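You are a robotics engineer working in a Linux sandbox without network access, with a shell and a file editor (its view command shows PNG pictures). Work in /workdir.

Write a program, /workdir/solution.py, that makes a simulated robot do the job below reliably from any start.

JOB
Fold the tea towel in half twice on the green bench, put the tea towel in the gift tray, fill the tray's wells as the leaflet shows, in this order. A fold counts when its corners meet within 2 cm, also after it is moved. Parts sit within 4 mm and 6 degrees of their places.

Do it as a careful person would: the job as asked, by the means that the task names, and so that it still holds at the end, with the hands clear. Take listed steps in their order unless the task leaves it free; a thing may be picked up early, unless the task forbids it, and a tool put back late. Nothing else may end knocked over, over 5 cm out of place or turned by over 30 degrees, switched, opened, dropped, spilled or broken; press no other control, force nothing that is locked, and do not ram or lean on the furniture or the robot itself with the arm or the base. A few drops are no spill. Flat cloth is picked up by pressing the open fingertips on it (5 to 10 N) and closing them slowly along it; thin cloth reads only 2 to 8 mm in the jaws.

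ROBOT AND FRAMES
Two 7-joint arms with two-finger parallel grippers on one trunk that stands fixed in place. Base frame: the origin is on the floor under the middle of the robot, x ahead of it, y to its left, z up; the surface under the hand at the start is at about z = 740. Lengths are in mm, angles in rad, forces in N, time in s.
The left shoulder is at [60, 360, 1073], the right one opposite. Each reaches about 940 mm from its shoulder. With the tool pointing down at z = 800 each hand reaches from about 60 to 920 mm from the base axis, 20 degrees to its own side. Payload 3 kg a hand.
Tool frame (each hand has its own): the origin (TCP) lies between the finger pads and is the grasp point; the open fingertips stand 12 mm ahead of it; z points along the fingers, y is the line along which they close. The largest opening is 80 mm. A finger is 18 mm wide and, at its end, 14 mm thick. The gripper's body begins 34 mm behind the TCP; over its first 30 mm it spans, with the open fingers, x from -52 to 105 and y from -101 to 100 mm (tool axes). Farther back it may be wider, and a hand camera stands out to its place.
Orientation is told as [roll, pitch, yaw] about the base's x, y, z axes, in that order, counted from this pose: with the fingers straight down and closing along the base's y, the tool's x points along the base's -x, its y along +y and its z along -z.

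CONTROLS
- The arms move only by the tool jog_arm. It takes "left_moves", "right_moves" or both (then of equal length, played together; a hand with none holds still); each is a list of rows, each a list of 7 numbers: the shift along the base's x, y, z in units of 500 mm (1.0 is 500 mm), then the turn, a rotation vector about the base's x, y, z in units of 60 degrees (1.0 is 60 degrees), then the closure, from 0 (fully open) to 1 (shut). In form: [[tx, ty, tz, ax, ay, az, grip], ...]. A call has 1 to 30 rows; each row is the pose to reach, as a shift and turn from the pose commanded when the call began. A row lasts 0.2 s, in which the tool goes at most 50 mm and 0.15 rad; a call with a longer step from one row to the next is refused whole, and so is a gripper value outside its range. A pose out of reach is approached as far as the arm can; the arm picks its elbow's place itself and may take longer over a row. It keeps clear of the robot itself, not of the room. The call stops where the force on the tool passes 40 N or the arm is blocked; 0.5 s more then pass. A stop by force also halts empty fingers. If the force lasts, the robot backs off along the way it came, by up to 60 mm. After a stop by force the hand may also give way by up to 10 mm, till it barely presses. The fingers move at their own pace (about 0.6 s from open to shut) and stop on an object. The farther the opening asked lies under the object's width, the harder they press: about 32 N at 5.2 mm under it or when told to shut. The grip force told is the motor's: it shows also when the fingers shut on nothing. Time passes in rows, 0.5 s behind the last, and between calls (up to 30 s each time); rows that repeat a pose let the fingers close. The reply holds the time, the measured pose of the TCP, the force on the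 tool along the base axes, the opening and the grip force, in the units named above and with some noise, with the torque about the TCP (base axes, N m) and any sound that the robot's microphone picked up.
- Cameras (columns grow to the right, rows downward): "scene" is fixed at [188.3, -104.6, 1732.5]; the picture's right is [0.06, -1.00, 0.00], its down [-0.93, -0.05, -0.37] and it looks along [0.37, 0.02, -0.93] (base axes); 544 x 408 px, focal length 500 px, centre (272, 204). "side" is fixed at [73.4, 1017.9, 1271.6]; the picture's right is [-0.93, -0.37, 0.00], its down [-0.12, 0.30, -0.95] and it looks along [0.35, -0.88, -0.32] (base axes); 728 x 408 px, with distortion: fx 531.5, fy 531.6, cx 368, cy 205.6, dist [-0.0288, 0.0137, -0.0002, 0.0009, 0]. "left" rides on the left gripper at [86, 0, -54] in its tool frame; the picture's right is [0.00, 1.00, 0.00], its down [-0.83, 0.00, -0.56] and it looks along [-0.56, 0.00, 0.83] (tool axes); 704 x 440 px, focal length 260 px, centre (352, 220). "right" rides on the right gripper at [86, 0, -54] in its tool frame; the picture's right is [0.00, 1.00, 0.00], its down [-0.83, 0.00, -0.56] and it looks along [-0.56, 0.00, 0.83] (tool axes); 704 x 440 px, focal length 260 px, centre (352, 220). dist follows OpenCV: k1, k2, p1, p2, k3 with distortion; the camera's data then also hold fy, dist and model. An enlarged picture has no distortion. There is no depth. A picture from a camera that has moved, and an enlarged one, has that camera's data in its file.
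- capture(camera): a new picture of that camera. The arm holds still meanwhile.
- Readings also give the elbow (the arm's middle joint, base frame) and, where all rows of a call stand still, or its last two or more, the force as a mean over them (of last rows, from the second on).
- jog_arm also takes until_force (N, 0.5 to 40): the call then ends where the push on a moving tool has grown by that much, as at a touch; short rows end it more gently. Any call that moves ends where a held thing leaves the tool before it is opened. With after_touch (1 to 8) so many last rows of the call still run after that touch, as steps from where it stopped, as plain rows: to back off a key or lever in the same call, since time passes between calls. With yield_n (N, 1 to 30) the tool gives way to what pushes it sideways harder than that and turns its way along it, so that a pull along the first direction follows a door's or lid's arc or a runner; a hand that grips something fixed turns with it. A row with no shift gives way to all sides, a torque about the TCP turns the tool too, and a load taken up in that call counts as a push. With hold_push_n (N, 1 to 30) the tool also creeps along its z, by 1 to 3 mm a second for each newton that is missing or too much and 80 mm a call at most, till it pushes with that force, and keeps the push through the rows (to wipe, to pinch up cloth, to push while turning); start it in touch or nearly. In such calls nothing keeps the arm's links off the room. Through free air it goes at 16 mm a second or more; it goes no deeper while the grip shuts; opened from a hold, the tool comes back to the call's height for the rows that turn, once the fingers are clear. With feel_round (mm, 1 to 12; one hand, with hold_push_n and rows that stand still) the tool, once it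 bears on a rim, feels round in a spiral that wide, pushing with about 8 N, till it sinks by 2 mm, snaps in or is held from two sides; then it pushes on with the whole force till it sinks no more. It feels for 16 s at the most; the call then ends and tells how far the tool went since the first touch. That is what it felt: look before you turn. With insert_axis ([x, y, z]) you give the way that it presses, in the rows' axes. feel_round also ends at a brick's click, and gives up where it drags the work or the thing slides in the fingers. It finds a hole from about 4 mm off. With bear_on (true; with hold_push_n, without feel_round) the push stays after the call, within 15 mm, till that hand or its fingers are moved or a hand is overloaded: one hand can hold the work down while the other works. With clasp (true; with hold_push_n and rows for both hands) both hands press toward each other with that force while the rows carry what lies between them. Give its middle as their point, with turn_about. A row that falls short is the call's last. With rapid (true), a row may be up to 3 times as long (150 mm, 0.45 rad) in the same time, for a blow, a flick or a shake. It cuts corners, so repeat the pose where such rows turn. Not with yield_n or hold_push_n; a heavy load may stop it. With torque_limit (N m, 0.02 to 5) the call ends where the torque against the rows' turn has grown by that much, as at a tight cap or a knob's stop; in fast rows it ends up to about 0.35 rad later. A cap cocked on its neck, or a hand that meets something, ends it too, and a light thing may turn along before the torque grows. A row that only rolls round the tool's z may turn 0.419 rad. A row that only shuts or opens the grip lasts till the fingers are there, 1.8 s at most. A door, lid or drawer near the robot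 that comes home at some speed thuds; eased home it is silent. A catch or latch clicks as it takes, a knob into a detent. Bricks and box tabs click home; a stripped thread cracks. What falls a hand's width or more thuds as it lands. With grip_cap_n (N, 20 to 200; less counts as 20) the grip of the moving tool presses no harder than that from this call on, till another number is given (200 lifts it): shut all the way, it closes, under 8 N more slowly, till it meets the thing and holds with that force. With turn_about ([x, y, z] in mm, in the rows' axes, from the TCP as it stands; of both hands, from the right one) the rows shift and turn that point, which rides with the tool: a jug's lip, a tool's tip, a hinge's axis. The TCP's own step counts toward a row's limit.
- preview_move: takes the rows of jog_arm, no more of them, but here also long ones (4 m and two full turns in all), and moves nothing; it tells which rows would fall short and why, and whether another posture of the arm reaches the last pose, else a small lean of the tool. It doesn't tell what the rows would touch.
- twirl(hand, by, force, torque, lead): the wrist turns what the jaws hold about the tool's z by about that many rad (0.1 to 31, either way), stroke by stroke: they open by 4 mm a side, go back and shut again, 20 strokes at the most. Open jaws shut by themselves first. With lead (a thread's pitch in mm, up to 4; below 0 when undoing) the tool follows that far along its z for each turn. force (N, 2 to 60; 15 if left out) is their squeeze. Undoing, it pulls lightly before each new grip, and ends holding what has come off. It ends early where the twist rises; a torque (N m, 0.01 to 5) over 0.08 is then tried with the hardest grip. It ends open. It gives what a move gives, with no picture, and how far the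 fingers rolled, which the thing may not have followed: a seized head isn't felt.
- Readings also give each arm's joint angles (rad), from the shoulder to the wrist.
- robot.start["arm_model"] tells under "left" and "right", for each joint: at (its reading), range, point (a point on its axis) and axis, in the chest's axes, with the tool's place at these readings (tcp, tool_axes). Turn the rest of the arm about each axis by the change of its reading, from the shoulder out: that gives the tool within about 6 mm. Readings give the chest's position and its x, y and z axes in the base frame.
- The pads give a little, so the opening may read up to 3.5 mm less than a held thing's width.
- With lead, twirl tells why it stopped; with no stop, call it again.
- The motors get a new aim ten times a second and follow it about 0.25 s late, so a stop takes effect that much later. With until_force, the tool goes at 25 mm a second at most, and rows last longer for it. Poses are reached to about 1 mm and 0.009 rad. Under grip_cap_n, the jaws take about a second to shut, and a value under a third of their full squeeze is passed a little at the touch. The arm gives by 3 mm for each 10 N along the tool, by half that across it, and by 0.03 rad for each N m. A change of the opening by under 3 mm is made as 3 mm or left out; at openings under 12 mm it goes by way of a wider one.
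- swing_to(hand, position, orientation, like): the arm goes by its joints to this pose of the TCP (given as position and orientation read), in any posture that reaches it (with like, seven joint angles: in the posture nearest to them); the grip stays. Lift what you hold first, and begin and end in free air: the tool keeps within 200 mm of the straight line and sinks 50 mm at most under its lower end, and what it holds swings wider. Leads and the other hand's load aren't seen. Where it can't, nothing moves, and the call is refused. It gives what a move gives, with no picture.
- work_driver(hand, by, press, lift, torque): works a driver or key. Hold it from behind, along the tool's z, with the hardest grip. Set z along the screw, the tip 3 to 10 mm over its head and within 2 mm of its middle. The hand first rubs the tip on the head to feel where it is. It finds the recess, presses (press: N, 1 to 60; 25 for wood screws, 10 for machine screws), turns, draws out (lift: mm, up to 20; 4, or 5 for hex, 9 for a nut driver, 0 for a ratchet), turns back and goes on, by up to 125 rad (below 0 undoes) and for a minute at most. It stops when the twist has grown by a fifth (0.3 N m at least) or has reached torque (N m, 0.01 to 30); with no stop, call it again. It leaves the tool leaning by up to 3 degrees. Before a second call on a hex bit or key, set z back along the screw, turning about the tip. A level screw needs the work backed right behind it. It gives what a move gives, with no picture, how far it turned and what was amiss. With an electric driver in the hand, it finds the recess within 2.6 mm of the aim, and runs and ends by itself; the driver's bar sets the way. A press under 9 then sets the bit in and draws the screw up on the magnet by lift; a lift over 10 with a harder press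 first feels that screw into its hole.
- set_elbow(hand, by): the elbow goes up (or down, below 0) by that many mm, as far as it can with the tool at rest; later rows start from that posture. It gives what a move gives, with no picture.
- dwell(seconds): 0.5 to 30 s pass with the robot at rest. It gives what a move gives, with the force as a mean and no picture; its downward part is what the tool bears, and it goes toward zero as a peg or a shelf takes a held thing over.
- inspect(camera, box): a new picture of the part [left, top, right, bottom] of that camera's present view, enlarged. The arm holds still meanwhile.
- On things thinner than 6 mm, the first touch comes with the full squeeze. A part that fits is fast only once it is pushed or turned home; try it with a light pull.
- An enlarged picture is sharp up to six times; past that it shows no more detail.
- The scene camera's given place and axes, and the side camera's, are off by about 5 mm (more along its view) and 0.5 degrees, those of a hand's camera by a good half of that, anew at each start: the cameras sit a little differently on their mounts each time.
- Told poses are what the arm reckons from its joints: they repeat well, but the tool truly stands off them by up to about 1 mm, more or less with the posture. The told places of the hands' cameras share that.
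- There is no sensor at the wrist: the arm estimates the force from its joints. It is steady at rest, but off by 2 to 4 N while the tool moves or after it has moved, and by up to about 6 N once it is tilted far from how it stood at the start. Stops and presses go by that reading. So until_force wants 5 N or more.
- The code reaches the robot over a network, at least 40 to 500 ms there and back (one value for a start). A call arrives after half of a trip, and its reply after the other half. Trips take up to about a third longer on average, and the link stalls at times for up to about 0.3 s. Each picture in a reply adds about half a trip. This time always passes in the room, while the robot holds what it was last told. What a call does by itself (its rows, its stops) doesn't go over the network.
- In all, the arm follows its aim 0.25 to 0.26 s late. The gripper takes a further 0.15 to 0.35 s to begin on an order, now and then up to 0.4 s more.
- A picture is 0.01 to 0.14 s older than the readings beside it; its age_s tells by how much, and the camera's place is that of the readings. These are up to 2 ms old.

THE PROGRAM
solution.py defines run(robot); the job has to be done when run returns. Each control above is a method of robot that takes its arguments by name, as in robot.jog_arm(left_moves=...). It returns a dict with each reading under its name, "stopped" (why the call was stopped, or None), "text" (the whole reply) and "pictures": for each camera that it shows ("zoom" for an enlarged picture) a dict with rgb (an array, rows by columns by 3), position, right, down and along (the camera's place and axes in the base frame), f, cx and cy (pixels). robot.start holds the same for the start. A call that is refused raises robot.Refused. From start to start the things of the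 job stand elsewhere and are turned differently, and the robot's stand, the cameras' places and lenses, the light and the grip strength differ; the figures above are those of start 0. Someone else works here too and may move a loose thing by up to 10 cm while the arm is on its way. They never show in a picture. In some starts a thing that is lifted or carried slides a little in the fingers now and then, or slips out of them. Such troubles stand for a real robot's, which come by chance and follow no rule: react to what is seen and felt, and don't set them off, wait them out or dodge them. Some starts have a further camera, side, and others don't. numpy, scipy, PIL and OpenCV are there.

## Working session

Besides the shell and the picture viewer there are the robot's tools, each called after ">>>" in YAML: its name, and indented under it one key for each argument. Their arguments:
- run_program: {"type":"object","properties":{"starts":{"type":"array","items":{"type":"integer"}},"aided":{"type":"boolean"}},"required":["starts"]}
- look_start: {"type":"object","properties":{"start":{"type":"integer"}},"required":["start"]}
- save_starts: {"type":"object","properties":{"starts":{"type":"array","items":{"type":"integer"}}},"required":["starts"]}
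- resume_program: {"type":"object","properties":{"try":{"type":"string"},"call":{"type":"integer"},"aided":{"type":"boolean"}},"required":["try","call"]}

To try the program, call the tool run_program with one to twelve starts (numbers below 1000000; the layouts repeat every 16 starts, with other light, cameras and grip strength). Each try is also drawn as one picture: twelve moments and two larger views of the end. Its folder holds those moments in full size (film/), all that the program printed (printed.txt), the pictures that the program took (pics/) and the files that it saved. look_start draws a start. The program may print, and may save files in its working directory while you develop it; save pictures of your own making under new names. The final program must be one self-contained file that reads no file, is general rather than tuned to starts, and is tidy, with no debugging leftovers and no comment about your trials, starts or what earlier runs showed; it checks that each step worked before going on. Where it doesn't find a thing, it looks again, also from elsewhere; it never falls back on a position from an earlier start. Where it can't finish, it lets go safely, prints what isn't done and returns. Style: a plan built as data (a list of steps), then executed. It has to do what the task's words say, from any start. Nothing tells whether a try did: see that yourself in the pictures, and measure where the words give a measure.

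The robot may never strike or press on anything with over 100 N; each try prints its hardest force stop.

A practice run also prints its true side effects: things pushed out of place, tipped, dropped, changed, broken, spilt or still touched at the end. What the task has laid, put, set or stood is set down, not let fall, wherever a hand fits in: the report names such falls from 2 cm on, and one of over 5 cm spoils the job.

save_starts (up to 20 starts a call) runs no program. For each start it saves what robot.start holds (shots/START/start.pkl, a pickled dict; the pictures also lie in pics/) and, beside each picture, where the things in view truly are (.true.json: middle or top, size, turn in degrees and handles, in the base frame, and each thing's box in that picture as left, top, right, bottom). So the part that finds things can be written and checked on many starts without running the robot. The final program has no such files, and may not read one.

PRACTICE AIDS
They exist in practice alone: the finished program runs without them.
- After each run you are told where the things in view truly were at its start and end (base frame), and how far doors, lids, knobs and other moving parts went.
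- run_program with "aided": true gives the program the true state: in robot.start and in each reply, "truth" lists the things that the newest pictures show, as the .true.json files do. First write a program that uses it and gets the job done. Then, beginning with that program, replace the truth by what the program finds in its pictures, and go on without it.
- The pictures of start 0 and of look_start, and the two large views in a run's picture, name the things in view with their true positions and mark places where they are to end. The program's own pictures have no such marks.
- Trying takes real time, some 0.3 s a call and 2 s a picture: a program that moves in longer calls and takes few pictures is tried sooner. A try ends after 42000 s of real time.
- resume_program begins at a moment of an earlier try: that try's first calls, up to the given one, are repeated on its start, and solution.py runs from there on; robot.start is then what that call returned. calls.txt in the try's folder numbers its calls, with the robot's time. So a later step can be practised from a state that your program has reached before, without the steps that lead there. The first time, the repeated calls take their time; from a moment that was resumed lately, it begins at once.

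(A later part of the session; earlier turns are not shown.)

```bash
cd /workdir; cat src/c_parts.py src/d_cloth.py
```

```text
# ---------------------------------------------------------------- the parts and the tray

# A part is known by its round top: that circle's radius, its height and its colour.
Kind = namedtuple('Kind', 'name radius height girth colour')
Part = namedtuple('Part', 'kind xy foot')

FLASK = Kind('pocket flask', 16.4, 159.0, 24.5,
             lambda v: (np.abs(v.green - 0.02) < 0.09) & (np.abs(v.blue) < 0.15) & (v.light > -0.3))
TIN = Kind('tea tin', 21.4, 68.7, 21.5, lambda v: (v.blue < -0.7) & (v.green > 0.17))
CUP = Kind('copper cup', 24.6, 61.0, 25.5, lambda v: (v.green < 0.13) & (v.blue < 0.15))

# The leaflet: with the wells on the right they hold, from the far end, these parts.
LEAFLET = (FLASK, TIN, CUP, CUP)
WELL_RADII = (24.7, 21.1, 22.0, 22.0)
WELL_PITCH = 68.0
TRAY_FLOOR, WELL_RIM, TRAY_RIM = BENCH + 4, BENCH + 25, BENCH + 35


def find_circle(picture, near, z, radius, colour=None, within=12.0):
    """The middle of a level circle that lies close to a place, or None."""
    view = TopView(picture, near - radius - within - 8, near + radius + within + 8, z, 0.7)
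    score = view.circles(radius) * (np.linalg.norm(view.xy - near, axis=-1) < within)
    peak = np.maximum(score - 0.8 * score.max(), 0)
    if score.max() < 0.42:
        return None
    middle = view.low + view.step * vec(*ndimage.center_of_mass(peak))
    if colour and colour(view)[np.linalg.norm(view.xy - middle, axis=-1) < radius - 4].mean() < 0.6:
        return None
    return middle


def find_parts(pictures, low, high, tray, stood):
    """The upright parts whose tops show at the same place in two pictures; less will do where one was stood."""
    parts = []
    for kind in dict.fromkeys(LEAFLET):
        views = [TopView(picture, low, high, BENCH + 2 + kind.height) for picture in pictures]
        scores = [v.circles(kind.radius) * v.share(v.seen & kind.colour(v), kind.radius - 4) * (1 - 0.45 * v.towel())
                  for v in views]
        agreed = np.sort([ndimage.maximum_filter(score, 3) for score in scores], axis=0)[-2]
        agreed += 0.15 * np.any([np.linalg.norm(views[0].xy - xy, axis=-1) < 10 for xy in stood[kind]], axis=0)
        total = np.sum(scores, axis=0)
        for _ in range(LEAFLET.count(kind)):
            if agreed.max() > 0.36:
                best = np.unravel_index(np.argmax(total * (agreed > 0.9 * agreed.max())), total.shape)
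                xy = views[0].xy[best]
                parts.append(Part(kind, xy, TRAY_FLOOR if tray.covers(xy) else BENCH))
                agreed[np.linalg.norm(views[0].xy - xy, axis=-1) < 45] = 0
    return parts


class Tray:
    """The gift tray, found by its teal strip of wells."""

    def __init__(self, pictures, low, high):
        views = [TopView(picture, low, high, WELL_RIM) for picture in pictures]
        view = views[0]
        teal = sum(v.seen & (np.abs(v.blue - 0.35) < 0.15) & (np.abs(v.green - 0.17) < 0.08) for v in views)
        patches, count = ndimage.label(view.grow(teal >= 2, 6))
        strip = (teal >= 2) & (patches == 1 + np.argmax(np.bincount(patches.ravel(), minlength=2)[1:]))
        if not count or strip.sum() < 500:
            raise Trouble('the gift tray is not in view')
        middle, sides, degrees = cv2.minAreaRect(view.xy[strip].astype(np.float32))
        if not (255 < max(sides) < 290 and 55 < min(sides) < 95):
            raise Trouble('the gift tray is not wholly in view')
        self.strip = vec(*middle)
        self.along = heading(math.radians(degrees) + (0 if sides[0] > sides[1] else math.pi / 2))
        green = np.any([v.bench() for v in views], axis=0)
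        beside = self.strip + np.linspace(-90, 90, 10)[:, None] * self.along
        if view.at(green, beside + 110 * across(self.along)).sum() > view.at(green, beside - 110 * across(self.along)).sum():
            self.along = -self.along
        self.wells = [self.strip + (1.5 - i) * WELL_PITCH * self.along for i in range(len(LEAFLET))]
        self.compartment = self.strip + 139 * across(self.along)

    def covers(self, xy, margin=0.0):
        offsets = xy - self.strip
        return ((np.abs(offsets @ self.along) < 140 + margin)
                & (np.abs(offsets @ across(self.along) - 102) < 143 + margin))

    def encloses(self, points):
        """Whether the points lie within the walls of the large compartment."""
        return (np.abs((points - self.compartment) @ np.transpose([self.along, across(self.along)])) < (142, 108)).all()

    def corners(self):
        return np.array([self.strip + a * self.along + b * across(self.along) for a in (-140, 140) for b in (-41, 245)])

    def holds(self, part, well, within=12.0):
        return part.kind is LEAFLET[well] and norm(part.xy - self.wells[well]) < within


class Relief:
    """How high the things on the bench stand, for keeping the hand off them."""

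    def __init__(self, pictures, low, high, tray, parts):
        views = [TopView(picture, low, high, BENCH, 4.0) for picture in pictures]
        self.view = view = views[0]
        self.tray, self.parts = tray, parts
        known = tray.covers(view.xy, 12) | np.any([v.bench() for v in views], axis=0)
        for part in parts:
            known |= np.linalg.norm(view.xy - part.xy, axis=-1) < 60
        towel = view.grow(np.any([v.towel() for v in views], axis=0), 8) & ~known
        other = view.grow(view.grow(view.grow(~known & ~towel, -8), 40), -32)
        sloping = np.minimum(260, 10 + 2.2 * view.step * ndimage.distance_transform_edt(other))
        self.fixed = BENCH + np.maximum(other * sloping, 60 * towel)
        self.fixed[tray.covers(view.xy, 3)] = TRAY_RIM

    def is_filled(self, well):
        return any(self.tray.holds(part, well) for part in self.parts)

    def loose_parts(self):
        return [part for part in self.parts if not any(self.tray.holds(part, well) for well in range(len(LEAFLET)))]

    def without(self, taken, slope=8):
        """The heights with one part taken away; they fall off steeply beside each thing."""
        heights = self.fixed
        for part in self.parts:
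            if part is not taken:
                gap = np.linalg.norm(self.view.xy - part.xy, axis=-1) - part.kind.girth - 3
                heights = np.maximum(heights, part.foot + part.kind.height - slope * np.maximum(gap, 0))
        return heights


# ---------------------------------------------------------------- the towel's outline

LONG, SHORT = 450.0, 320.0      # the towel's sides
TWO_SHEETS = 1.65               # the least that a pleat reads in the jaws
FOUR_SHEETS = 3.25              # and a pleat of two layers
CHECK = 39.0                    # from stripe to stripe


class Outline:
    """The towel's silhouette on the bench."""

    def __init__(self, view):
        self.view, self.mask = view, np.pad(view.towel()[1:-1, 1:-1], 1)
        self.points = view.xy[self.mask]
        if len(self.points) * view.step ** 2 < 1200:
            raise Trouble('the towel is not in view')
        self.area = len(self.points) * view.step ** 2
        self.depth = ndimage.distance_transform_edt(self.mask) * view.step
        self.middle = self.points.mean(axis=0)

    def thickest(self):
        score = self.depth[self.mask] - 0.3 * np.linalg.norm(self.points - self.middle, axis=1)
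        return self.points[np.argmax(score)]

    def tip(self, outwards, around=None, within=90.0):
        """The sharp point that reaches farthest outwards, and the way into the cloth from it."""
        angle = 2 * math.pi * self.view.share(self.mask, 40)
        rim = self.mask & (self.depth < 1.5 * self.view.step)
        if around is not None:
            rim &= np.linalg.norm(self.view.xy - around, axis=-1) < within
        if rim.sum() < 10:
            raise Trouble('no corner of the towel is where it should lie')
        score = self.view.xy[rim] @ outwards - 70 * np.maximum(angle[rim], 1.2) - 25 * angle[rim]
        tip = self.view.xy[rim][np.argmax(score)]
        close = self.points[np.linalg.norm(self.points - tip, axis=1) < 70]
        return tip, unit(close.mean(axis=0) - tip)

    def fill(self, tip, radius=45.0):
        """The angle that the cloth takes up around a tip."""
        close = np.linalg.norm(self.points - tip, axis=1) < radius
        return 2 * close.sum() * self.view.step ** 2 / radius ** 2

    def cross_section(self, spot, direction):
        """The middle and half the width of the cloth along a line through spot."""
        steps = np.arange(70.0)
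        runs = [np.argmin(np.append(self.view.at(self.mask, spot + side * steps[:, None] * direction), False))
                for side in (1, -1)]
        return spot + direction * np.clip((runs[0] - runs[1]) / 2, -15, 15), sum(runs) / 2

    def edges(self, spot, direction, band=30.0):
        """The two places where a band through spot leaves the cloth, the one ahead last."""
        steps = np.arange(-LONG, LONG, 0.5)
        lines = spot + np.linspace(-band / 2, band / 2, 15)[:, None, None] * across(direction)
        inside = self.view.at(self.mask, lines + steps[:, None] * direction)
        if not inside.any(axis=1).all():
            raise Trouble('the towel does not lie as expected')
        return (spot + steps[inside.argmax(axis=1)].mean() * direction,
                spot + steps[::-1][inside[:, ::-1].argmax(axis=1)].mean() * direction)

    def weave(self, spot, radius=50.0):
        """The direction of the stripes around a spot, up to a quarter turn."""
        offsets = self.view.xy - spot
        weights = np.exp(-2 * (offsets ** 2).sum(axis=-1) / radius ** 2) * (self.depth > 4)
        close = weights > 0.02
        if close.sum() < 50:
            raise Trouble('the towel does not lie as expected')
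        blue = weights[close] * (self.view.blue[close] - np.average(self.view.blue[close], weights=weights[close]))
        angles = np.arange(90) * math.pi / 90
        waves = np.exp(2j * math.pi / CHECK * offsets[close] @ [np.cos(angles), np.sin(angles)])
        return angles[np.argmax(np.abs(blue @ waves).reshape(2, 45).sum(axis=0))]

    def box(self):
        """Middle, long axis (pointing left), length and width of the box around it."""
        middle, (a, b), degrees = cv2.minAreaRect(self.points.astype(np.float32))
        angle = math.radians(degrees) + (0 if a >= b else math.pi / 2)
        return vec(*middle), heading(nearest_turn(angle, math.pi / 2, math.pi)), max(a, b), min(a, b)

    def corner(self, outwards, around=None):
        """The middle of what reaches farthest outwards, be it sharp or blunt."""
        points = self.points if around is None else self.points[np.linalg.norm(self.points - around, axis=1) < 80]
        if len(points) < 50:
            raise Trouble('no corner of the towel is where it should lie')
        return points[points @ outwards > (points @ outwards).max() - 3].mean(axis=0)

    def bisectors(self):
        """Out through the near right, near left, far left and far right corner."""
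        axis = self.box()[1]
        return [unit(a * axis + b * across(axis)) for a, b in ((-1, 1), (1, 1), (1, -1), (-1, -1))]

    def corners(self):
        return np.array([self.corner(outwards) for outwards in self.bisectors()])

    def bluntness(self, corner):
        """Below zero for a corner that lies open, above it for one that is turned up or under."""
        return self.fill(corner, 30) - 2.22

    def lies_flat(self):
        """Whether it lies across the bench with its full sides and diagonals and with square corners."""
        corners = self.corners()
        sides = np.linalg.norm(corners - np.roll(corners, -1, axis=0), axis=1)
        diagonals = np.linalg.norm(corners[:2] - corners[2:], axis=1)
        return (self.area > 0.99 * LONG * SHORT and abs(self.box()[1][0]) < 0.3
                and np.abs(sides - (LONG, SHORT, LONG, SHORT) - 5).max() < 14
                and diagonals.mean() > math.hypot(LONG, SHORT) - 6.5
                and max(map(self.bluntness, corners)) < 0)

    def lies_folded(self):
        _, _, length, width = self.box()
        return 0.82 * length * width < self.area < 0.58 * LONG * SHORT and length < SHORT + 40

    def whole(self):
        """Whether the picture goes on all round the towel."""
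        return (self.view.grow(self.mask, 6) & ~self.view.seen).sum() * self.view.step ** 2 < 300
```

```bash
cd /workdir; cat src/e_cell.py; sed -n 1,330p src/f_job.py
```

```text
# ---------------------------------------------------------------- the job

WORK_DEPTH = 428.0      # from the bench's near edge; the leaflet stands behind
OUTWARDS = {'left': vec(0, 1), 'right': vec(0, -1)}


class Cell:
    """The robot at its bench: what is known of the place, and how to look at it."""

    def __init__(self, robot):
        self.robot, self.arms = robot, Arms(robot)
        self.cast = {hand: None for hand in HANDS}
        self.mount = {hand: np.zeros(6) for hand in HANDS}
        self.near = self.left_edge = self.right_edge = None

    def picture(self, hand):
        data = self.robot.capture(camera=hand)['pictures'][hand]
        picture = Picture(data, self.arms.width(hand), self.cast[hand], self.mount[hand])
        self.cast[hand] = picture.cast
        return picture

    def rest_pose(self, hand):
        return pose((380, 660) if hand == 'left' else (420, -330), 1080)

    def viewpoint(self, hand, xy, height, yaw=0.0, ahead=0.3):
        """A pose with the camera at this height over the bench and xy well in view."""
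        at = np.asarray(xy) + (86 - ahead * height) * heading(yaw)
        return airborne(hand, at, BENCH + height - 54, yaw)

    def travel(self, opening=None, **targets):
        """Takes the hands up, over and down to their poses."""
        ways = {}
        for hand, target in targets.items():
            here = self.arms.aim[hand]
            z = max(min(here[2], 1000), min(target[2], 1000), BENCH + 100)
            ways[hand] = [raised(hand, here, max(z, here[2])), raised(hand, target, max(z, target[2])),
                          shifted(target, dz=12 * (target[2] < z)), target]
        self.arms.go(rest=1, opening=opening, **ways)

    def rest(self, *hands):
        """Takes empty hands out of the way."""
        for hand in hands:
            try:
                self.travel(opening=80, **{hand: self.rest_pose(hand)})
            except Trouble:
                self.arms.swing(hand, self.rest_pose(hand))
            self.arms.untwist(hand)

    def survey(self):
        self.arms.go(left=pose((370, 450), 1150, 0, (-0.12, 0)),
                     right=pose((370, -170), 1150, 0, (-0.12, 0)), opening=80, rest=1)
        pictures = [self.picture(hand) for hand in HANDS]
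        self.near, self.left_edge, self.right_edge = find_bench(pictures)
        return pictures


# Where to pinch, the line along which the fingers close, their opening, the way in which
# the cloth leads from there to the other hand, and whether the fingertips stand on it.
Pinch = namedtuple('Pinch', 'spot closing opening lead on_cloth', defaults=[True])


class Pair(namedtuple('Pair', 'middle angle span lean')):
    """Both hands on a line that runs from the right to the left one; they lean apart and close across it."""

    @classmethod
    def through(cls, right, left, lean=0.0):
        line = left - right
        return cls((right + left) / 2, nearest_turn(angle_of(line), math.pi / 2), norm(line), lean)

    @property
    def forwards(self):
        return -across(heading(self.angle))

    def at(self, x, y, angle=math.pi / 2):
        return self._replace(middle=vec(x, y), angle=angle)

    def closer(self, by):
        return self._replace(span=self.span - 2 * by)

    def spot(self, hand):
        return self.middle + OUTWARDS[hand][1] * heading(self.angle) * self.span / 2

    def apart(self, span):
        """Side by side, as the hands come and go."""
        return self._replace(angle=np.clip(self.angle, 0.9, math.pi - 0.9), span=max(self.span, span), lean=0)

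    def poses(self, high, ahead=0.0, tip=0.0):
        """The hands this high over the bench, shifted and with the fingers tipped across their line."""
        return {hand: airborne(hand, self.spot(hand) + ahead * self.forwards, TOUCH + high,
                               self.angle - (math.pi if hand == 'left' else 0),
                               tip * self.forwards - side * self.lean * heading(self.angle))
                for hand, side in zip(HANDS, (1, -1))}


class Towel:
    """Looking at the towel and handling it; it is always laid by drawing it along as it comes down."""

    def __init__(self, cell, tray):
        self.cell, self.arms = cell, cell.arms
        near_hem = max(cell.near + np.interp(cell.near, [330, 430], [45, 35]), 305)
        self.hems = {-1: near_hem, 1: near_hem + SHORT}
        reach = SHOULDER['right'][1] + math.sqrt(REACH ** 2 - (self.hems[1] - 40 - SHOULDER['right'][0]) ** 2)
        self.tray_side = tray.corners()[:, 1].max()
        self.right_y = min(max(min(reach - 20, reach / 2 + 15), self.tray_side + 65), cell.left_edge - 530)
        self.middle = vec(near_hem + SHORT / 2, self.right_y + LONG / 2)
        self.gathered = {}

    # -- looking

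    def outline(self, hand, level=BENCH + 2, step=1.5):
        cell = self.cell
        return Outline(TopView(cell.picture(hand), (cell.near - 20, cell.right_edge),
                               (cell.near + WORK_DEPTH, cell.left_edge + 20), level, step))

    def overview(self, xy, height=420.0):
        """The outline from above, by the right hand's camera unless that hand holds the towel."""
        cell = self.cell
        if self.arms.holds('right'):
            cell.travel(left=cell.viewpoint('left', xy, height, ahead=0.45))
            return self.outline('left')
        cell.travel(opening=80, left=cell.rest_pose('left'),
                    right=cell.viewpoint('right', (xy[0], min(xy[1], self.right_y + 130)), height, ahead=0.5))
        self.arms.untwist(*HANDS)
        return self.outline('right')

    def find(self):
        """Looks from one place after another until the whole towel shows."""
        outlines = []
        for shift in (0, 0), (-60, -330), (90, 0), (90, -330):
            with contextlib.suppress(Trouble):
                outlines.append(self.overview(self.middle + shift))
                if outlines[-1].whole():
                    break
        if not outlines:
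            raise Trouble('the towel is nowhere to be seen')
        return max(outlines, key=lambda outline: outline.area)

    def packet(self, xy, floor):
        """The outline of the twice folded towel, seen from straight above its fold."""
        cell = self.cell
        cell.travel(opening=80, left=cell.rest_pose('left'), right=cell.viewpoint('right', xy, 280, math.pi / 2, 0.45))
        self.arms.untwist(*HANDS)
        return self.outline('right', floor + 4, 1.0)

    def close_look(self, places, yaws):
        cell = self.cell
        cell.travel(**{hand: cell.viewpoint(hand, xy, 200, yaws[hand]) for hand, xy in places.items()})
        return {hand: self.outline(hand) for hand in places}

    # -- the fingers on the cloth

    def stance(self, hand, pinch, turn=0.0):
        """The pose for a pinch, leaning only about the line along which the fingers close."""
        out = pinch.spot - SHOULDER[hand]
        side = across(pinch.closing) * math.copysign(1, across(pinch.closing) @ out)
        lean = min(0.55, max(0.0, norm(out) - REACH) / 170 / max(0.2, side @ unit(out)))
        easy = easy_yaw(hand, pinch.spot)
        if lean > 0.22:
            yaw = nearest_turn(angle_of(-side), easy)
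        else:
            yaw = nearest_turn(angle_of(side), easy - np.clip(turn / 2, -0.85, 0.85), math.pi)
        return pose(pinch.spot, TOUCH + 5 + 7 * lean, yaw, side * lean)

    def touch_down(self, hands):
        """Sinks slowly until the fingertips bear on the bench or on a pile of cloth."""
        aims = self.arms.aim
        while hands:
            stopped = self.arms.move(step=1, options={'until_force': 14},
                                     **{hand: at_height(aims[hand], TOUCH - 1 + 7 * norm(aims[hand][4:])) for hand in hands})
            others = [hand for hand in hands if stopped and hand not in stopped]
            hands = others if len(others) < len(hands) else []

    def press(self, strokes, push):
        """With the fingertips pressed down, takes each hand through its shifts and openings."""
        self.touch_down(list(strokes))
        rows = {}
        for hand, stroke in strokes.items():
            start = self.arms.aim[hand]
            rows[hand] = [(start, self.arms.opening[hand])] * 2
            rows[hand] += [(shifted(start, *shift), opening) for shift, opening in stroke]
        return self.arms.jog(rows, hold_push_n=push)

    def pleat(self, hands):
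        """Closes the fingers along the cloth, so that it rises between them."""
        self.gathered.update({hand: self.arms.opening[hand] for hand in hands})
        if self.press({hand: [(vec(0, 0), self.gathered[hand] * part) for part in np.linspace(0.8, 0, 5)]
                       for hand in hands}, 9.0):
            self.arms.set_jaws(0, *hands)

    def unpleat(self, slides):
        """Presses the pleats down and strokes them open while the hands slide so far; then rises."""
        self.press({hand: [(slide * part, self.gathered[hand] * part) for part in np.linspace(0.2, 1, 5)]
                    for hand, slide in slides.items()}, 8.0)
        self.arms.rise(50, *slides)

    def take_hold(self, hands, least=TWO_SHEETS):
        """Pleats the cloth and tries the hold with a small lift; a hand with too little tries again, wider."""
        arms, stances = self.arms, dict(self.arms.aim)
        for attempt in range(3):
            if attempt:
                arms.opening.update({hand: min(80.0, self.gathered[hand] + 10) for hand in hands})
                arms.move(step=5, rest=1, **{hand: stances[hand] for hand in hands})
            self.pleat(hands)
            arms.move(step=8, rest=2, **{hand: at_height(arms.aim[hand], TOUCH + 22) for hand in hands})
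            hands = [hand for hand in hands if arms.width(hand) < least]
            if not hands:
                return
        raise Trouble('the towel does not come between the fingers')

    def rake(self, inwards):
        """One finger of each hand pins the layers down while the other pushes their edge up against it."""
        arms = self.arms
        for _ in range(3):
            arms.opening.update({hand: arms.width(hand) for hand in HANDS})
            rows = math.ceil(max(arms.opening.values()) / 3.6)
            shut = np.clip(np.arange(-1, rows + 5) / rows, 0, 1)        # the jaws answer later than the arm
            if rows < 3 or not self.press({hand: [(inwards * (gap - 3) / 2 * (a + b) / 2, gap * (1 - c))
                                                  for a, b, c in zip(shut, shut[1:], shut[2:])]
                                           for hand, gap in arms.opening.items()}, 12.0):
                break
        arms.move(step=8, rest=2, opening=0,
                  **{hand: at_height(shifted(arms.aim[hand], *5 * inwards), TOUCH + 22) for hand in HANDS})
        return all(map(arms.holds, HANDS))

    def clasp(self, hand, end):
        """Closes the fingers, on the way to a pose, on cloth that already stands between them."""
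        start, opening = self.arms.aim[hand], self.arms.opening[hand]
        self.arms.jog({hand: [(end + (start - end) * min(1, part * 1.3), opening * part)
                              for part in (*np.linspace(0.9, 0, 10), 0, 0)]})

    def pinch(self, pinches, rise=0.0):
        """Pinches the cloth up; tells for each hand the yaw that has it leading inwards."""
        stances, yaws = {}, {}
        for hand, pinch in pinches.items():
            turn = nearest_turn(angle_of(-OUTWARDS[hand]) - angle_of(pinch.lead), 0)
            stances[hand] = shifted(self.stance(hand, pinch, turn), dz=rise if pinch.on_cloth else 0)
            easy = easy_yaw(hand, self.middle + OUTWARDS[hand] * LONG / 2)
            yaws[hand] = np.clip(stances[hand][3] + turn, easy - WRIST_TRAVEL + 0.5, easy + WRIST_TRAVEL - 0.5)
            self.arms.opening[hand] = pinch.opening
        self.cell.travel(**stances)
        pressed = [hand for hand, pinch in pinches.items() if pinch.on_cloth]
        if pressed:
            self.take_hold(pressed)
        for hand in pinches.keys() - pressed:
            self.arms.move(step=1, **{hand: shifted(stances[hand], dz=-3.7)})
            self.arms.set_jaws(0, hand)
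            self.gathered[hand] = 45.0
        if not all(TWO_SHEETS < self.arms.width(hand) < 20 for hand in pinches):
            raise Trouble('the towel is not between the fingers')
        return yaws

    def check_hold(self, *hands):
        for hand in hands:
            if not self.arms.holds(hand):
                raise Trouble(f'the towel has slipped out of the {hand} hand')

    def let_go(self, *hands):
        """Opens just above the bench and rises."""
        arms = self.arms
        hands = [hand for hand in hands if arms.opening[hand] < 80]
        if hands:
            arms.move(**{hand: at_height(arms.aim[hand], max(arms.aim[hand][2], TOUCH + 7)) for hand in hands})
            arms.set_jaws(80, *hands)
            arms.rise(50, *hands)

    # -- carrying it by its tips

    def lift(self, starts):
        self.arms.raise_elbows(*starts)
        rises = {}
        for hand, start in starts.items():
            here = self.arms.aim[hand]
            rises[hand] = airborne(hand, here[:2], (here[2] + start[2]) / 2, here[3])
        self.arms.go(step=40, rest=2, within=25, **{hand: [rises[hand], starts[hand]] for hand in starts})
        self.check_hold(*starts)

    def path(self, hand, end, way, length, drag):
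        """The poses that lay hanging cloth of this length behind the hand."""
        profile = [(length + drag, length + 15), (length, length - 30), (length / 2, length / 2 - 18),
                   (35, 24), (0, 10)]
        return [airborne(hand, end[:2] - way * back, TOUCH + high, end[3]) for back, high in profile]

    def path_over_edge(self, hand, end):
        """The poses that let the towel down in front of the bench and draw it in over the edge."""
        near = self.cell.near
        profile = [(max(near, 330), SHORT), (near - 33, SHORT), (near - 33, SHORT - 90), (near + 30, 130),
                   (near + 130, 70), (end[0] - 35, 24), (end[0], 10)]
        return [airborne(hand, (x, end[1]), TOUCH + high, end[3]) for x, high in profile]

    def lay(self, hand, end, way, length, drag):
        """Lifts the towel clear and lays it, moving along way, until the hand is at end."""
        path = self.path(hand, end, way, length, drag)
        self.lift({hand: path[0]})
        self.arms.untwist(hand)
        self.arms.go(step=30, **{hand: path[1:]})
        self.check_hold(hand)

    def stretch_and_lay(self, yaws, way, inset, longest):
        """Pulls the hanging towel taut between the hands and lays it across the bench; tells their span."""
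        arms = self.arms
        span = np.clip(norm(arms.aim['left'][:2] - arms.aim['right'][:2]) - 15, 300, longest - 15)
        end, drag = vec(self.hems[way], self.right_y) + inset, min(50, 72 - inset[0])
        ends = {'right': pose(end, 0, yaws['right']), 'left': pose(end + (0, span), 0, yaws['left'])}
        path = self.path_over_edge if way > 0 else functools.partial(self.path, way=vec(way, 0), length=SHORT - 20, drag=drag)
        self.lift({hand: path(hand, end)[0] for hand, end in ends.items()})
        arms.move(step=10, options={'until_force': 5.5}, left=shifted(arms.aim['left'], dy=longest - span))
        self.check_hold(*HANDS)
        taut = arms.aim['left'][1] - arms.aim['right'][1]
        ends['left'][1] = ends['right'][1] + 0.96 * taut
        arms.go(step=30, within=20, **{hand: path(hand, end) for hand, end in ends.items()})
        self.check_hold(*HANDS)
        return taut

    def put_down(self):
        """Lays whatever the hands still hold on the free part of the bench and lets go."""
        arms = self.arms
        held = [hand for hand in HANDS if arms.holds(hand) and arms.aim[hand][2] > TOUCH + 130]
        self.let_go(*(hand for hand in HANDS if not arms.holds(hand) or arms.aim[hand][2] < TOUCH + 30))
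        if len(held) == 2:
            middle = (arms.aim['left'][:2] + arms.aim['right'][:2]) / 2
            ends = {hand: arms.aim[hand][:2] - middle + (self.middle[0], max(middle[1], self.right_y + 130))
                    for hand in HANDS}
            arms.move(step=30, **{hand: [airborne(hand, ends[hand], z, arms.aim[hand][3])
                                         for z in (max(arms.aim[hand][2], 1000), TOUCH + 22)] for hand in HANDS})
        elif held:
            hand = held[0]
            self.cell.rest(HANDS[hand == 'left'])
            end = pose(self.middle + OUTWARDS[hand] * 160, 0, arms.aim[hand][3])
            start = airborne(hand, self.middle - OUTWARDS[hand] * 60, TOUCH + 420, end[3])
            arms.move(step=30, **{hand: [airborne(hand, arms.aim[hand][:2], start[2], end[3]), start,
                                         airborne(hand, end[:2], TOUCH + 20, end[3])]})
        if any(arms.holds(hand) and arms.aim[hand][2] > TOUCH + 45 for hand in HANDS):
            arms.move(step=30, **{hand: airborne(hand, arms.aim[hand][:2], TOUCH + 40, arms.aim[hand][3])
                                  for hand in HANDS if arms.holds(hand)})
        self.let_go(*HANDS)

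    # -- carrying it by a line across it

    def follow(self, *stations, **how):
        self.arms.go(**{hand: [station[hand] for station in stations] for hand in HANDS}, **how)

    def come_down(self, pair, opening, tip=0.0):
        """From apart to where the hands all but touch the cloth."""
        self.cell.travel(opening=opening, **pair.apart(220).poses(200))
        self.follow(pair.poses(100), pair.poses(20, 0, tip), pair.poses(8, 0, tip), rest=1)

    def part(self, pair):
        """The hands open, rise and go apart."""
        self.arms.opening.update(left=80.0, right=80.0)
        ends = pair.apart(330).poses(250)
        self.arms.move(**ends)
        for hand in HANDS:
            if norm(self.arms.aim[hand][:3] - ends[hand][:3]) > 40:
                self.arms.swing(hand, ends[hand])

    def over_the_edge(self, pair, y, length):
        """Lets the cloth hang down in front of the bench, whose edge smooths it as it is drawn in."""
        edge = pair.at(self.cell.near, y)
        turning = pair.at(max(pair.middle[0], 500), (pair.middle[1] + 2 * y) / 3, pair.angle / 2 + math.pi / 4)
        self.follow(pair.poses(100), turning.poses(length + 30), edge.poses(length + 30, -33, -0.3),
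                    step=35, rest=3, within=25)
        self.check_hold(*HANDS)
        self.follow(edge.poses(length - 40, -33, -0.4), edge.poses(55, 10, -0.4), edge.poses(40, 50, -0.4), within=25)

    def draw_in(self, end):
        """Drags the cloth in and lets go low over the bench."""
        self.follow(end.poses(35, -40, -0.4), end.poses(17, 0, -0.4), step=25)
        self.check_hold(*HANDS)
        self.arms.set_jaws(40, *HANDS)
        self.follow(end.poses(26, 35, -0.4), end.poses(90, 35, -0.4), step=30, within=40)
        self.part(end)


class Spreader:
    """Opens the heap out between the hands, then lays it afresh and turns it over until it is flat."""

    FLAP = 80.0         # of the hem that is left lying on top when the towel is turned over

    def __init__(self, towel):
        self.towel, self.cell, self.arms = towel, towel.cell, towel.arms
        self.choices, self.doubled = np.random.default_rng(0), False

    def spread(self, passes=45):
        towel, done, troubles = self.towel, [], 0
```

```bash
cd /workdir; sed -n 330,540p src/f_job.py; cat src/g_fold.py
```

```text
        towel, done, troubles = self.towel, [], 0
        for _ in range(passes):
            outline = towel.find()
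            if outline.lies_flat() and norm(outline.middle - towel.middle) < 90:
                return outline
            move = self.next_move(outline, done, troubles)
            try:
                move(outline, troubles)
                done, troubles = [] if move in (self.shake_out, self.open_out) else [*done, move], 0
            except Trouble as trouble:
                print(f'While spreading the towel: {trouble}.')
                troubles += 1
                towel.put_down()
                self.cell.rest(*HANDS)
        raise Trouble('the towel does not come to lie flat')

    def next_move(self, outline, done, troubles):
        """Chooses by how the towel lies and by the moves done since it was opened out."""
        _, axis, length, width = outline.box()
        if (outline.middle[1] < self.towel.tray_side + 60 or outline.lies_folded()
                or self.doubled and troubles < 2 or troubles % 5 == 4):
            return self.shake_out
        if (troubles > 2 or len(done) > 16 or outline.area < 0.58 * LONG * SHORT or abs(axis[0]) > 0.45
                or not (436 if done else 395) < length < 495 or width < 195):
            return self.open_out
        if done[-1:] == [self.lay_afresh]:
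            return self.smooth
        if done[-1:] == [self.turn_over] and max(map(outline.bluntness, outline.corners()[:2])) > 0.1:
            return self.open_dog_ears
        if done[-1:] != [self.smooth] and self.hem_is_in_front(outline):
            return self.lay_afresh
        return self.open_out if done[-2:] == [self.turn_over] * 2 else self.turn_over

    def shake_out(self, outline, troubles):
        """Lifts the towel by its top layer alone, so that it falls open, and brings it to the free place."""
        corner = outline.corner(unit(vec(-1, 1)))
        spot = outline.thickest() if troubles else corner + 65 * unit(outline.middle - corner)
        spot = spot + min(troubles, 2) * self.choices.uniform(-12, 12, 2)
        other, hand = HANDS if norm(spot - SHOULDER['right']) < REACH else HANDS[::-1]
        self.cell.rest(other)
        self.towel.pinch({hand: Pinch(spot, across(unit(spot - SHOULDER[hand])), 38.0, OUTWARDS[other])}, 12)
        self.arms.rise(150, hand)
        self.doubled = not TWO_SHEETS < self.arms.width(hand) < FOUR_SHEETS
        self.towel.put_down()

    # -- from a heap to a sheet

    def open_out(self, outline, troubles):
        """Hung from a tip, the towel ends in a true corner; hung from that, in the opposite one."""
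        towel, tips, taut = self.towel, self.sharp_tips(outline), 0.0
        tip = tips[self.choices.integers(np.clip(troubles, 1, len(tips)))]
        if outline.area > 0.58 * LONG * SHORT:
            tip = self.trail(tip)[1]
        for _ in range(3):
            yaws, tip = self.trail(tip)
            if self.arms.aim['left'][1] - tip[0][1] > 335:
                taut = towel.stretch_and_lay({**yaws, **self.take_tips({'right': tip})}, -1, (22, 0), 510)
                towel.let_go('left')
                outline = towel.overview(towel.middle)
                tip = self.upper_corner(outline)
                if taut > 470 and self.turn_open(outline, tip):
                    break
        self.doubled = taut < 370
        towel.let_go(*HANDS)

    def sharp_tips(self, outline):
        """The outline's tips that the left hand gets to, the most corner-like one first."""
        tips = {tuple(tip.round(-1)): (tip, inwards)
                for tip, inwards in (outline.tip(heading(angle)) for angle in np.arange(12) * math.pi / 6)}
        return sorted(tips.values(), key=lambda tip: 70 * outline.fill(tip[0]) - norm(tip[0] - outline.middle)
                      + 3 * max(0, norm(tip[0] - SHOULDER['left']) - REACH)
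                      + 3 * max(0, 270 - norm(tip[0] - SHOULDER['left']))
                      + 9 * max(0, self.cell.near + 10 - tip[0][0], tip[0][1] + 10 - self.cell.left_edge))

    def take_tips(self, tips, rise=0.0):
        """Gathers each tip from both sides, after a close look at it."""
        looks = {hand: nearest_turn(angle_of(inwards), easy_yaw(hand, tip), math.pi)
                 for hand, (tip, inwards) in tips.items()}
        outlines = self.towel.close_look({hand: tip + 15 * inwards for hand, (tip, inwards) in tips.items()}, looks)
        pinches = {}
        for hand, (tip, inwards) in tips.items():
            tip, inwards = outlines[hand].tip(-inwards, tip, 45)
            spot, half = outlines[hand].cross_section(tip + 40 * inwards, across(inwards))
            if half >= 28:
                pinches[hand] = Pinch(spot, across(inwards), np.clip(2 * half - 22, 42, 80), inwards)
            else:
                pinches[hand] = Pinch(spot - 10 * inwards, across(inwards), 79.0, inwards, False)
        return self.towel.pinch(pinches, rise)

    def trail(self, tip):
        """Lays the towel out behind a tip that stays in the left hand; tells that hand's yaw and the last tip."""
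        towel = self.towel
        towel.let_go(*HANDS)
        self.cell.rest('right')
        yaws = self.take_tips({'left': tip}, 6)
        end = pose((towel.middle[0], towel.right_y + 490), 0, yaws['left'])
        towel.lay('left', end, vec(0, 1), 490, 40)
        self.cell.travel(right=self.cell.viewpoint('right', end[:2] - vec(0, 420), 300, 0.8))
        return yaws, towel.outline('right').tip(vec(0, -1))

    def upper_corner(self, outline):
        """Of the corners that the diagonal lay shows, the one whose stripes run on over the middle."""
        behind = self.towel.middle + (240, 20)
        corners = [outline.tip(unit(vec(1, 0) + 0.5 * OUTWARDS[hand]), behind, 315) for hand in HANDS]
        upper = outline.weave(vec(self.towel.hems[-1] + 117, (corners[0][0][1] + corners[1][0][1]) / 2))
        unlike = [abs(nearest_turn(outline.weave(tip + 55 * inwards) - upper, 0, math.pi / 2))
                  for tip, inwards in corners]
        return corners[int(np.argmin([max(u, 0.14) - 1e-4 * c[0][0] for u, c in zip(unlike, corners)]))]

    def turn_open(self, outline, corner):
        """Turns the upper corner over like a page and lays the towel from its long edge, if it has one."""
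        towel = self.towel
        if corner[0][1] > towel.right_y + 240:
            tips, yaws = {'left': corner}, {'right': self.arms.aim['right'][3]}
            far_end = self.arms.aim['right'][:2] - vec(0, 35)
        else:
            tips, yaws = {'right': corner, 'left': outline.tip(vec(0, 1))}, {}
            far_end = tips['left'][0]
            towel.let_go('right')
        if norm(far_end - corner[0]) < 395:
            return False
        yaws.update(self.take_tips(tips))
        towel.stretch_and_lay(yaws, 1, (-10, 40), 400)
        towel.unpleat({hand: 24 * OUTWARDS[hand] + (16, 0) for hand in HANDS})
        return True

    # -- from a sheet to a flat one

    def near_corners(self, outline):
        return {hand: outline.tip(unit(vec(-1, 0) + 0.8 * OUTWARDS[hand])) for hand in HANDS}

    def hem_is_in_front(self, outline):
        corners = self.near_corners(outline)
        hem = corners['left'][0] - corners['right'][0]
        return (395 < norm(hem) < 475 and abs(hem[0]) < 0.45 * hem[1]
                and min(tip[0] for tip, _ in corners.values()) > self.cell.near)

    def take_hem(self, outline, flap, inset, opening):
        """Pleats both ends of a line that runs this far from the near hem."""
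        middle, axis, length, _ = outline.box()
        spots = []
        for out in -axis, axis:
            on_line = outline.edges(middle + out * (length / 2 - 60), across(axis))[1] - flap * across(axis)
            spots.append(outline.edges(on_line, out)[1] - inset * out)
        pair = Pair.through(*spots)
        self.towel.come_down(pair, opening)
        self.towel.take_hold(HANDS)
        return pair

    def lay_afresh(self, outline, troubles):
        """Hangs the towel from its near hem and lays it again, with that hem over the bench's edge."""
        towel, flap = self.towel, 38.0 + 3 * troubles
        pair = self.take_hem(outline, flap, 30, 46.0 + 6 * troubles)
        edge, length = pair.at(self.cell.near, towel.middle[1]), SHORT - flap - 18
        towel.follow(pair.poses(length + 30), edge.poses(length + 30, length + 150), step=35, rest=3, within=25)
        towel.check_hold(*HANDS)
        towel.follow(edge.poses(length + 10, length + 145), edge.poses(length - 28, length + 37), edge.poses(65, 120),
                     edge.poses(55, 10, -0.3), edge.poses(35, -22, -0.3), within=20)
        towel.check_hold(*HANDS)
        self.arms.set_jaws(60, *HANDS)
        towel.follow(edge.poses(120, 30), within=40)
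        self.draw_back(towel.overview(towel.middle))

    def draw_back(self, outline):
        """Slides the far corners back, so that the near hem comes in over the edge."""
        starts, strokes = {}, {}
        for hand, corner, out in zip(HANDS, outline.corners()[2:], outline.bisectors()[2:]):
            way = vec(np.clip(self.towel.hems[1] - corner[0], 80, 145), 0) + 3 * OUTWARDS[hand]
            end = airborne(hand, corner - 25 * out + way, TOUCH)
            starts[hand] = shifted(end, *-way, 7 + 12 * norm(end[4:]))
            strokes[hand] = [(way * part, 0) for part in np.linspace(0.1, 1, 10)]
        self.cell.travel(opening=0, **starts)
        self.towel.press(strokes, 6.0)
        self.arms.rise(50, *HANDS)

    def iron(self, outline, left, right):
        """Ploughs these two corners open, presses them down and draws the towel taut between them."""
        arms, outs, glides = self.arms, {'left': outline.bisectors()[left], 'right': outline.bisectors()[right]}, {}
        corners = {hand: outline.corner(out) for hand, out in outs.items()}
        for hand, close in self.towel.close_look(corners, dict.fromkeys(HANDS, 0.0)).items():
            corner = close.corner(outs[hand], corners[hand])
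            run_up, beyond = (60, 12) if close.bluntness(corner) > 0.1 else (20, -8)
            end = airborne(hand, corner + beyond * outs[hand], TOUCH)
            glides[hand] = [shifted(end, *-back * outs[hand], high + 12 * norm(end[4:]))
                            for back, high in ((run_up, 11), (14, 9), (0, 3.5))]
        self.cell.travel(opening=0, **{hand: glide[0] for hand, glide in glides.items()})
        arms.move(step=8, **glides)
        self.towel.press({hand: [(out * slide, 0) for slide in (3, 6, 9, 12)] for hand, out in outs.items()}, 6.0)
        arms.rise(50, *HANDS)

    def open_dog_ears(self, outline, _):
        self.iron(outline, 1, 0)

    def smooth(self, outline, _):
        """Irons along both diagonals, or only in front while a far corner is tucked under."""
        tucked = max(map(outline.bluntness, outline.corners()[2:])) > 0.15
        for left, right in [(1, 0)] if tucked else [(2, 0), (1, 3)]:
            self.iron(outline, left, right)

    def turn_over(self, outline, troubles):
        """Turns what is tucked under to the top, where it falls open as the towel is laid."""
        towel, body = self.towel, SHORT - self.FLAP
        pair = self.take_hem(outline, self.FLAP, self.choices.uniform(18, 26), 54.0 + 6 * troubles)
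        towel.over_the_edge(pair, towel.middle[1], body - 20)
        towel.draw_in(pair.at(towel.hems[-1] + body - 10, towel.middle[1]))


class Folder:
    """Makes the two folds and takes the packet to the tray."""

    BITES = vec(48, 35)     # how much of the side the near and the far hand rake up
    STROKE = 80

    def __init__(self, towel):
        self.towel, self.cell, self.arms = towel, towel.cell, towel.arms
        self.crease = vec(max(self.cell.near + 230, 555), max(towel.tray_side, -150) + SHORT / 2 + 52)

    def middle_line(self, outline, inset):
        """The hands over both ends of the line that halves the towel's length, the right one in front."""
        middle, axis, _, width = outline.box()
        front, back = (np.mean(outline.edges(middle + out * (width / 2 - 50), axis), axis=0)
                       for out in (across(axis), -across(axis)))
        line = unit(back - front)
        front, back = outline.edges(front, line)
        return Pair.through(front + inset * line, back - inset * line)

    def along_side(self, outline, axis, depths, insets):
        """The near and the far end of a line that runs this deep inside the side that faces the tray."""
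        middle, axis = outline.box()[0], axis * math.copysign(1, axis[0])
        inwards, ends = across(axis), []
        for out, depth, inset in zip((-axis, axis), depths, insets):
            side = outline.edges(middle + 80 * out, inwards)[0]
            ends.append(outline.edges(side + 26 * inwards, out)[1] + (depth - 26) * inwards - inset * out)
        return ends

    def fold_once(self, outline):
        """Lifted by both ends of its middle line, the towel hangs in halves; so it is laid down again."""
        towel, pair = self.towel, self.middle_line(outline, 24)
        towel.come_down(pair, 40)
        towel.take_hold(HANDS)
        towel.over_the_edge(pair, self.crease[1], LONG / 2 - 13)
        towel.draw_in(pair.at(*self.crease))
        return towel.overview(self.crease - (40, 0))

    def take_side(self, outline):
        """Rakes up the side that faces the tray; tells where the hands are and where they have to lay it."""
        towel = self.towel
        for bites in self.BITES, self.BITES + 5, self.BITES + 10:
            inwards = outline.box()[1]
            spots = self.along_side(outline, across(inwards), (bites - 8) / 2, (20, 22))
            ends = [outline.edges(spot, inwards, 20)[1] - lip * inwards - 3 * across(inwards)
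                    for spot, lip in zip(spots, bites + (2, 1))]
            pair = Pair.through(*spots, 0.2)
            self.arms.opening.update(right=bites[0] + 8, left=bites[1] + 8)
            towel.come_down(pair, None, -0.02)
            if towel.rake(inwards) and self.arms.width('right') > 2.85:
                return pair._replace(middle=pair.middle + 23 * inwards), Pair.through(*ends, pair.lean).closer(-1)
            self.arms.set_jaws(40, *HANDS)
            self.arms.rise(60, *HANDS)
            towel.part(pair)
            outline = towel.overview(self.crease - (40, 0))
        raise Trouble('the side does not come between the fingers')

    def fold_again(self, outline):
        """Turns one side over onto the other."""
        towel, (pair, end) = self.towel, self.take_side(outline)
        towel.follow(pair.poses(70, -45), pair.poses(105, -norm(end.middle - pair.middle) / 2, 0.1), step=30)
        towel.follow(end.poses(70, 45, 0.3), end.poses(22, 0, 0.35), step=20, rest=1)
        towel.check_hold(*HANDS)
        self.arms.set_jaws(40, *HANDS)
        towel.follow(end.poses(22, -14, 0.2), end.poses(35, -26, 0.2), end.poses(80, -36), step=10, within=40, opening=80)
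        self.stroke_down(end)
        towel.part(end)
        return towel.packet(end.middle - (0, 60), BENCH)

    def stroke_down(self, pair):
        """One finger of each hand pins the packet while the other strokes its open side flat."""
        self.towel.follow(*(pair.poses(high, 16, -0.015) for high in (60, 22, 10)), rest=1, opening=0, within=20)
        stroke = [(-pair.forwards * max(0, gap - 5) / 2, gap) for gap in np.linspace(10, self.STROKE, 12)]
        self.towel.press(dict.fromkeys(HANDS, stroke), 9.0)
        self.arms.rise(50, *HANDS)

    def draw_near(self, outline):
        """Slides the packet towards the tray where its closed corner is a long reach for the right hand."""
        near, far = self.along_side(outline, outline.box()[1], (30, 30), (0, 0))
        way = vec(0, SHOULDER['right'][1] + math.sqrt((REACH - 10) ** 2 - (far[0] + 30 - SHOULDER['right'][0]) ** 2) - far[1])
        if way[1] > -10:
            return outline
        self.cell.travel(opening=80, right=pose((near + far) / 2, TOUCH + 10, angle_of(far - near) + math.pi / 2))
        self.towel.press({'right': [(way * part, 80) for part in np.linspace(0.05, 1, 20)]}, 6.0)
        self.arms.rise(50, 'right')
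        return self.towel.packet(outline.middle + way, BENCH)

    def plough(self, pair):
        """A finger of the left hand runs along under the lifted fold and stands it up between the jaws."""
        for deeper in 0, 7, 14:
            for entry in 65, 55, 45, 30:
                stations = (entry, 70, -11), (entry, 16, -11), (entry - 5, 16, 20 + deeper), (13, 16, 27 + deeper)
                way = [pair.closer(by).poses(high, ahead, 0.25)['left'] for by, high, ahead in stations]
                if self.arms.can_follow('left', way):
                    break
            self.arms.go(step=12, rest=1, left=way)
            self.towel.clasp('left', pair.closer(13).poses(9, deeper - 9)['left'])
            if self.arms.width('left') > FOUR_SHEETS:
                return
            self.towel.let_go('left')
        raise Trouble('the fold does not come between the fingers')

    def put_in_tray(self, outline, tray):
        """Takes it by the fold, the closed corner first, and draws it in over the tray's wall."""
        towel, outline = self.towel, self.draw_near(outline)
        pair = Pair.through(*self.along_side(outline, outline.box()[1], (25, 25), (25, 20))[::-1], 0.25)
        towel.come_down(pair, 60)
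        self.arms.move(opening=80, left=pair.poses(70)['left'])
        towel.take_hold(['right'], FOUR_SHEETS)
        self.arms.go(step=8, rest=2, right=at_height(self.arms.aim['right'], TOUCH + 85))
        towel.check_hold('right')
        self.plough(pair)
        pair = pair.closer(4)
        end = pair.at(*tray.compartment, angle_of(tray.along) + math.pi)
        towel.follow(pair.poses(65, -15), end.poses(70, 100, 0.2), end.poses(60, 20, 0.2), end.poses(36, -55, 0.2),
                     end.poses(26, -38, 0.2), step=20, within=20)
        towel.check_hold(*HANDS)
        self.arms.set_jaws(40, *HANDS)
        towel.follow(end.poses(50, -55, 0.2), end.poses(110, -45), step=30, within=40)
        towel.part(end)
        return towel.packet(tray.compartment, TRAY_FLOOR)
```

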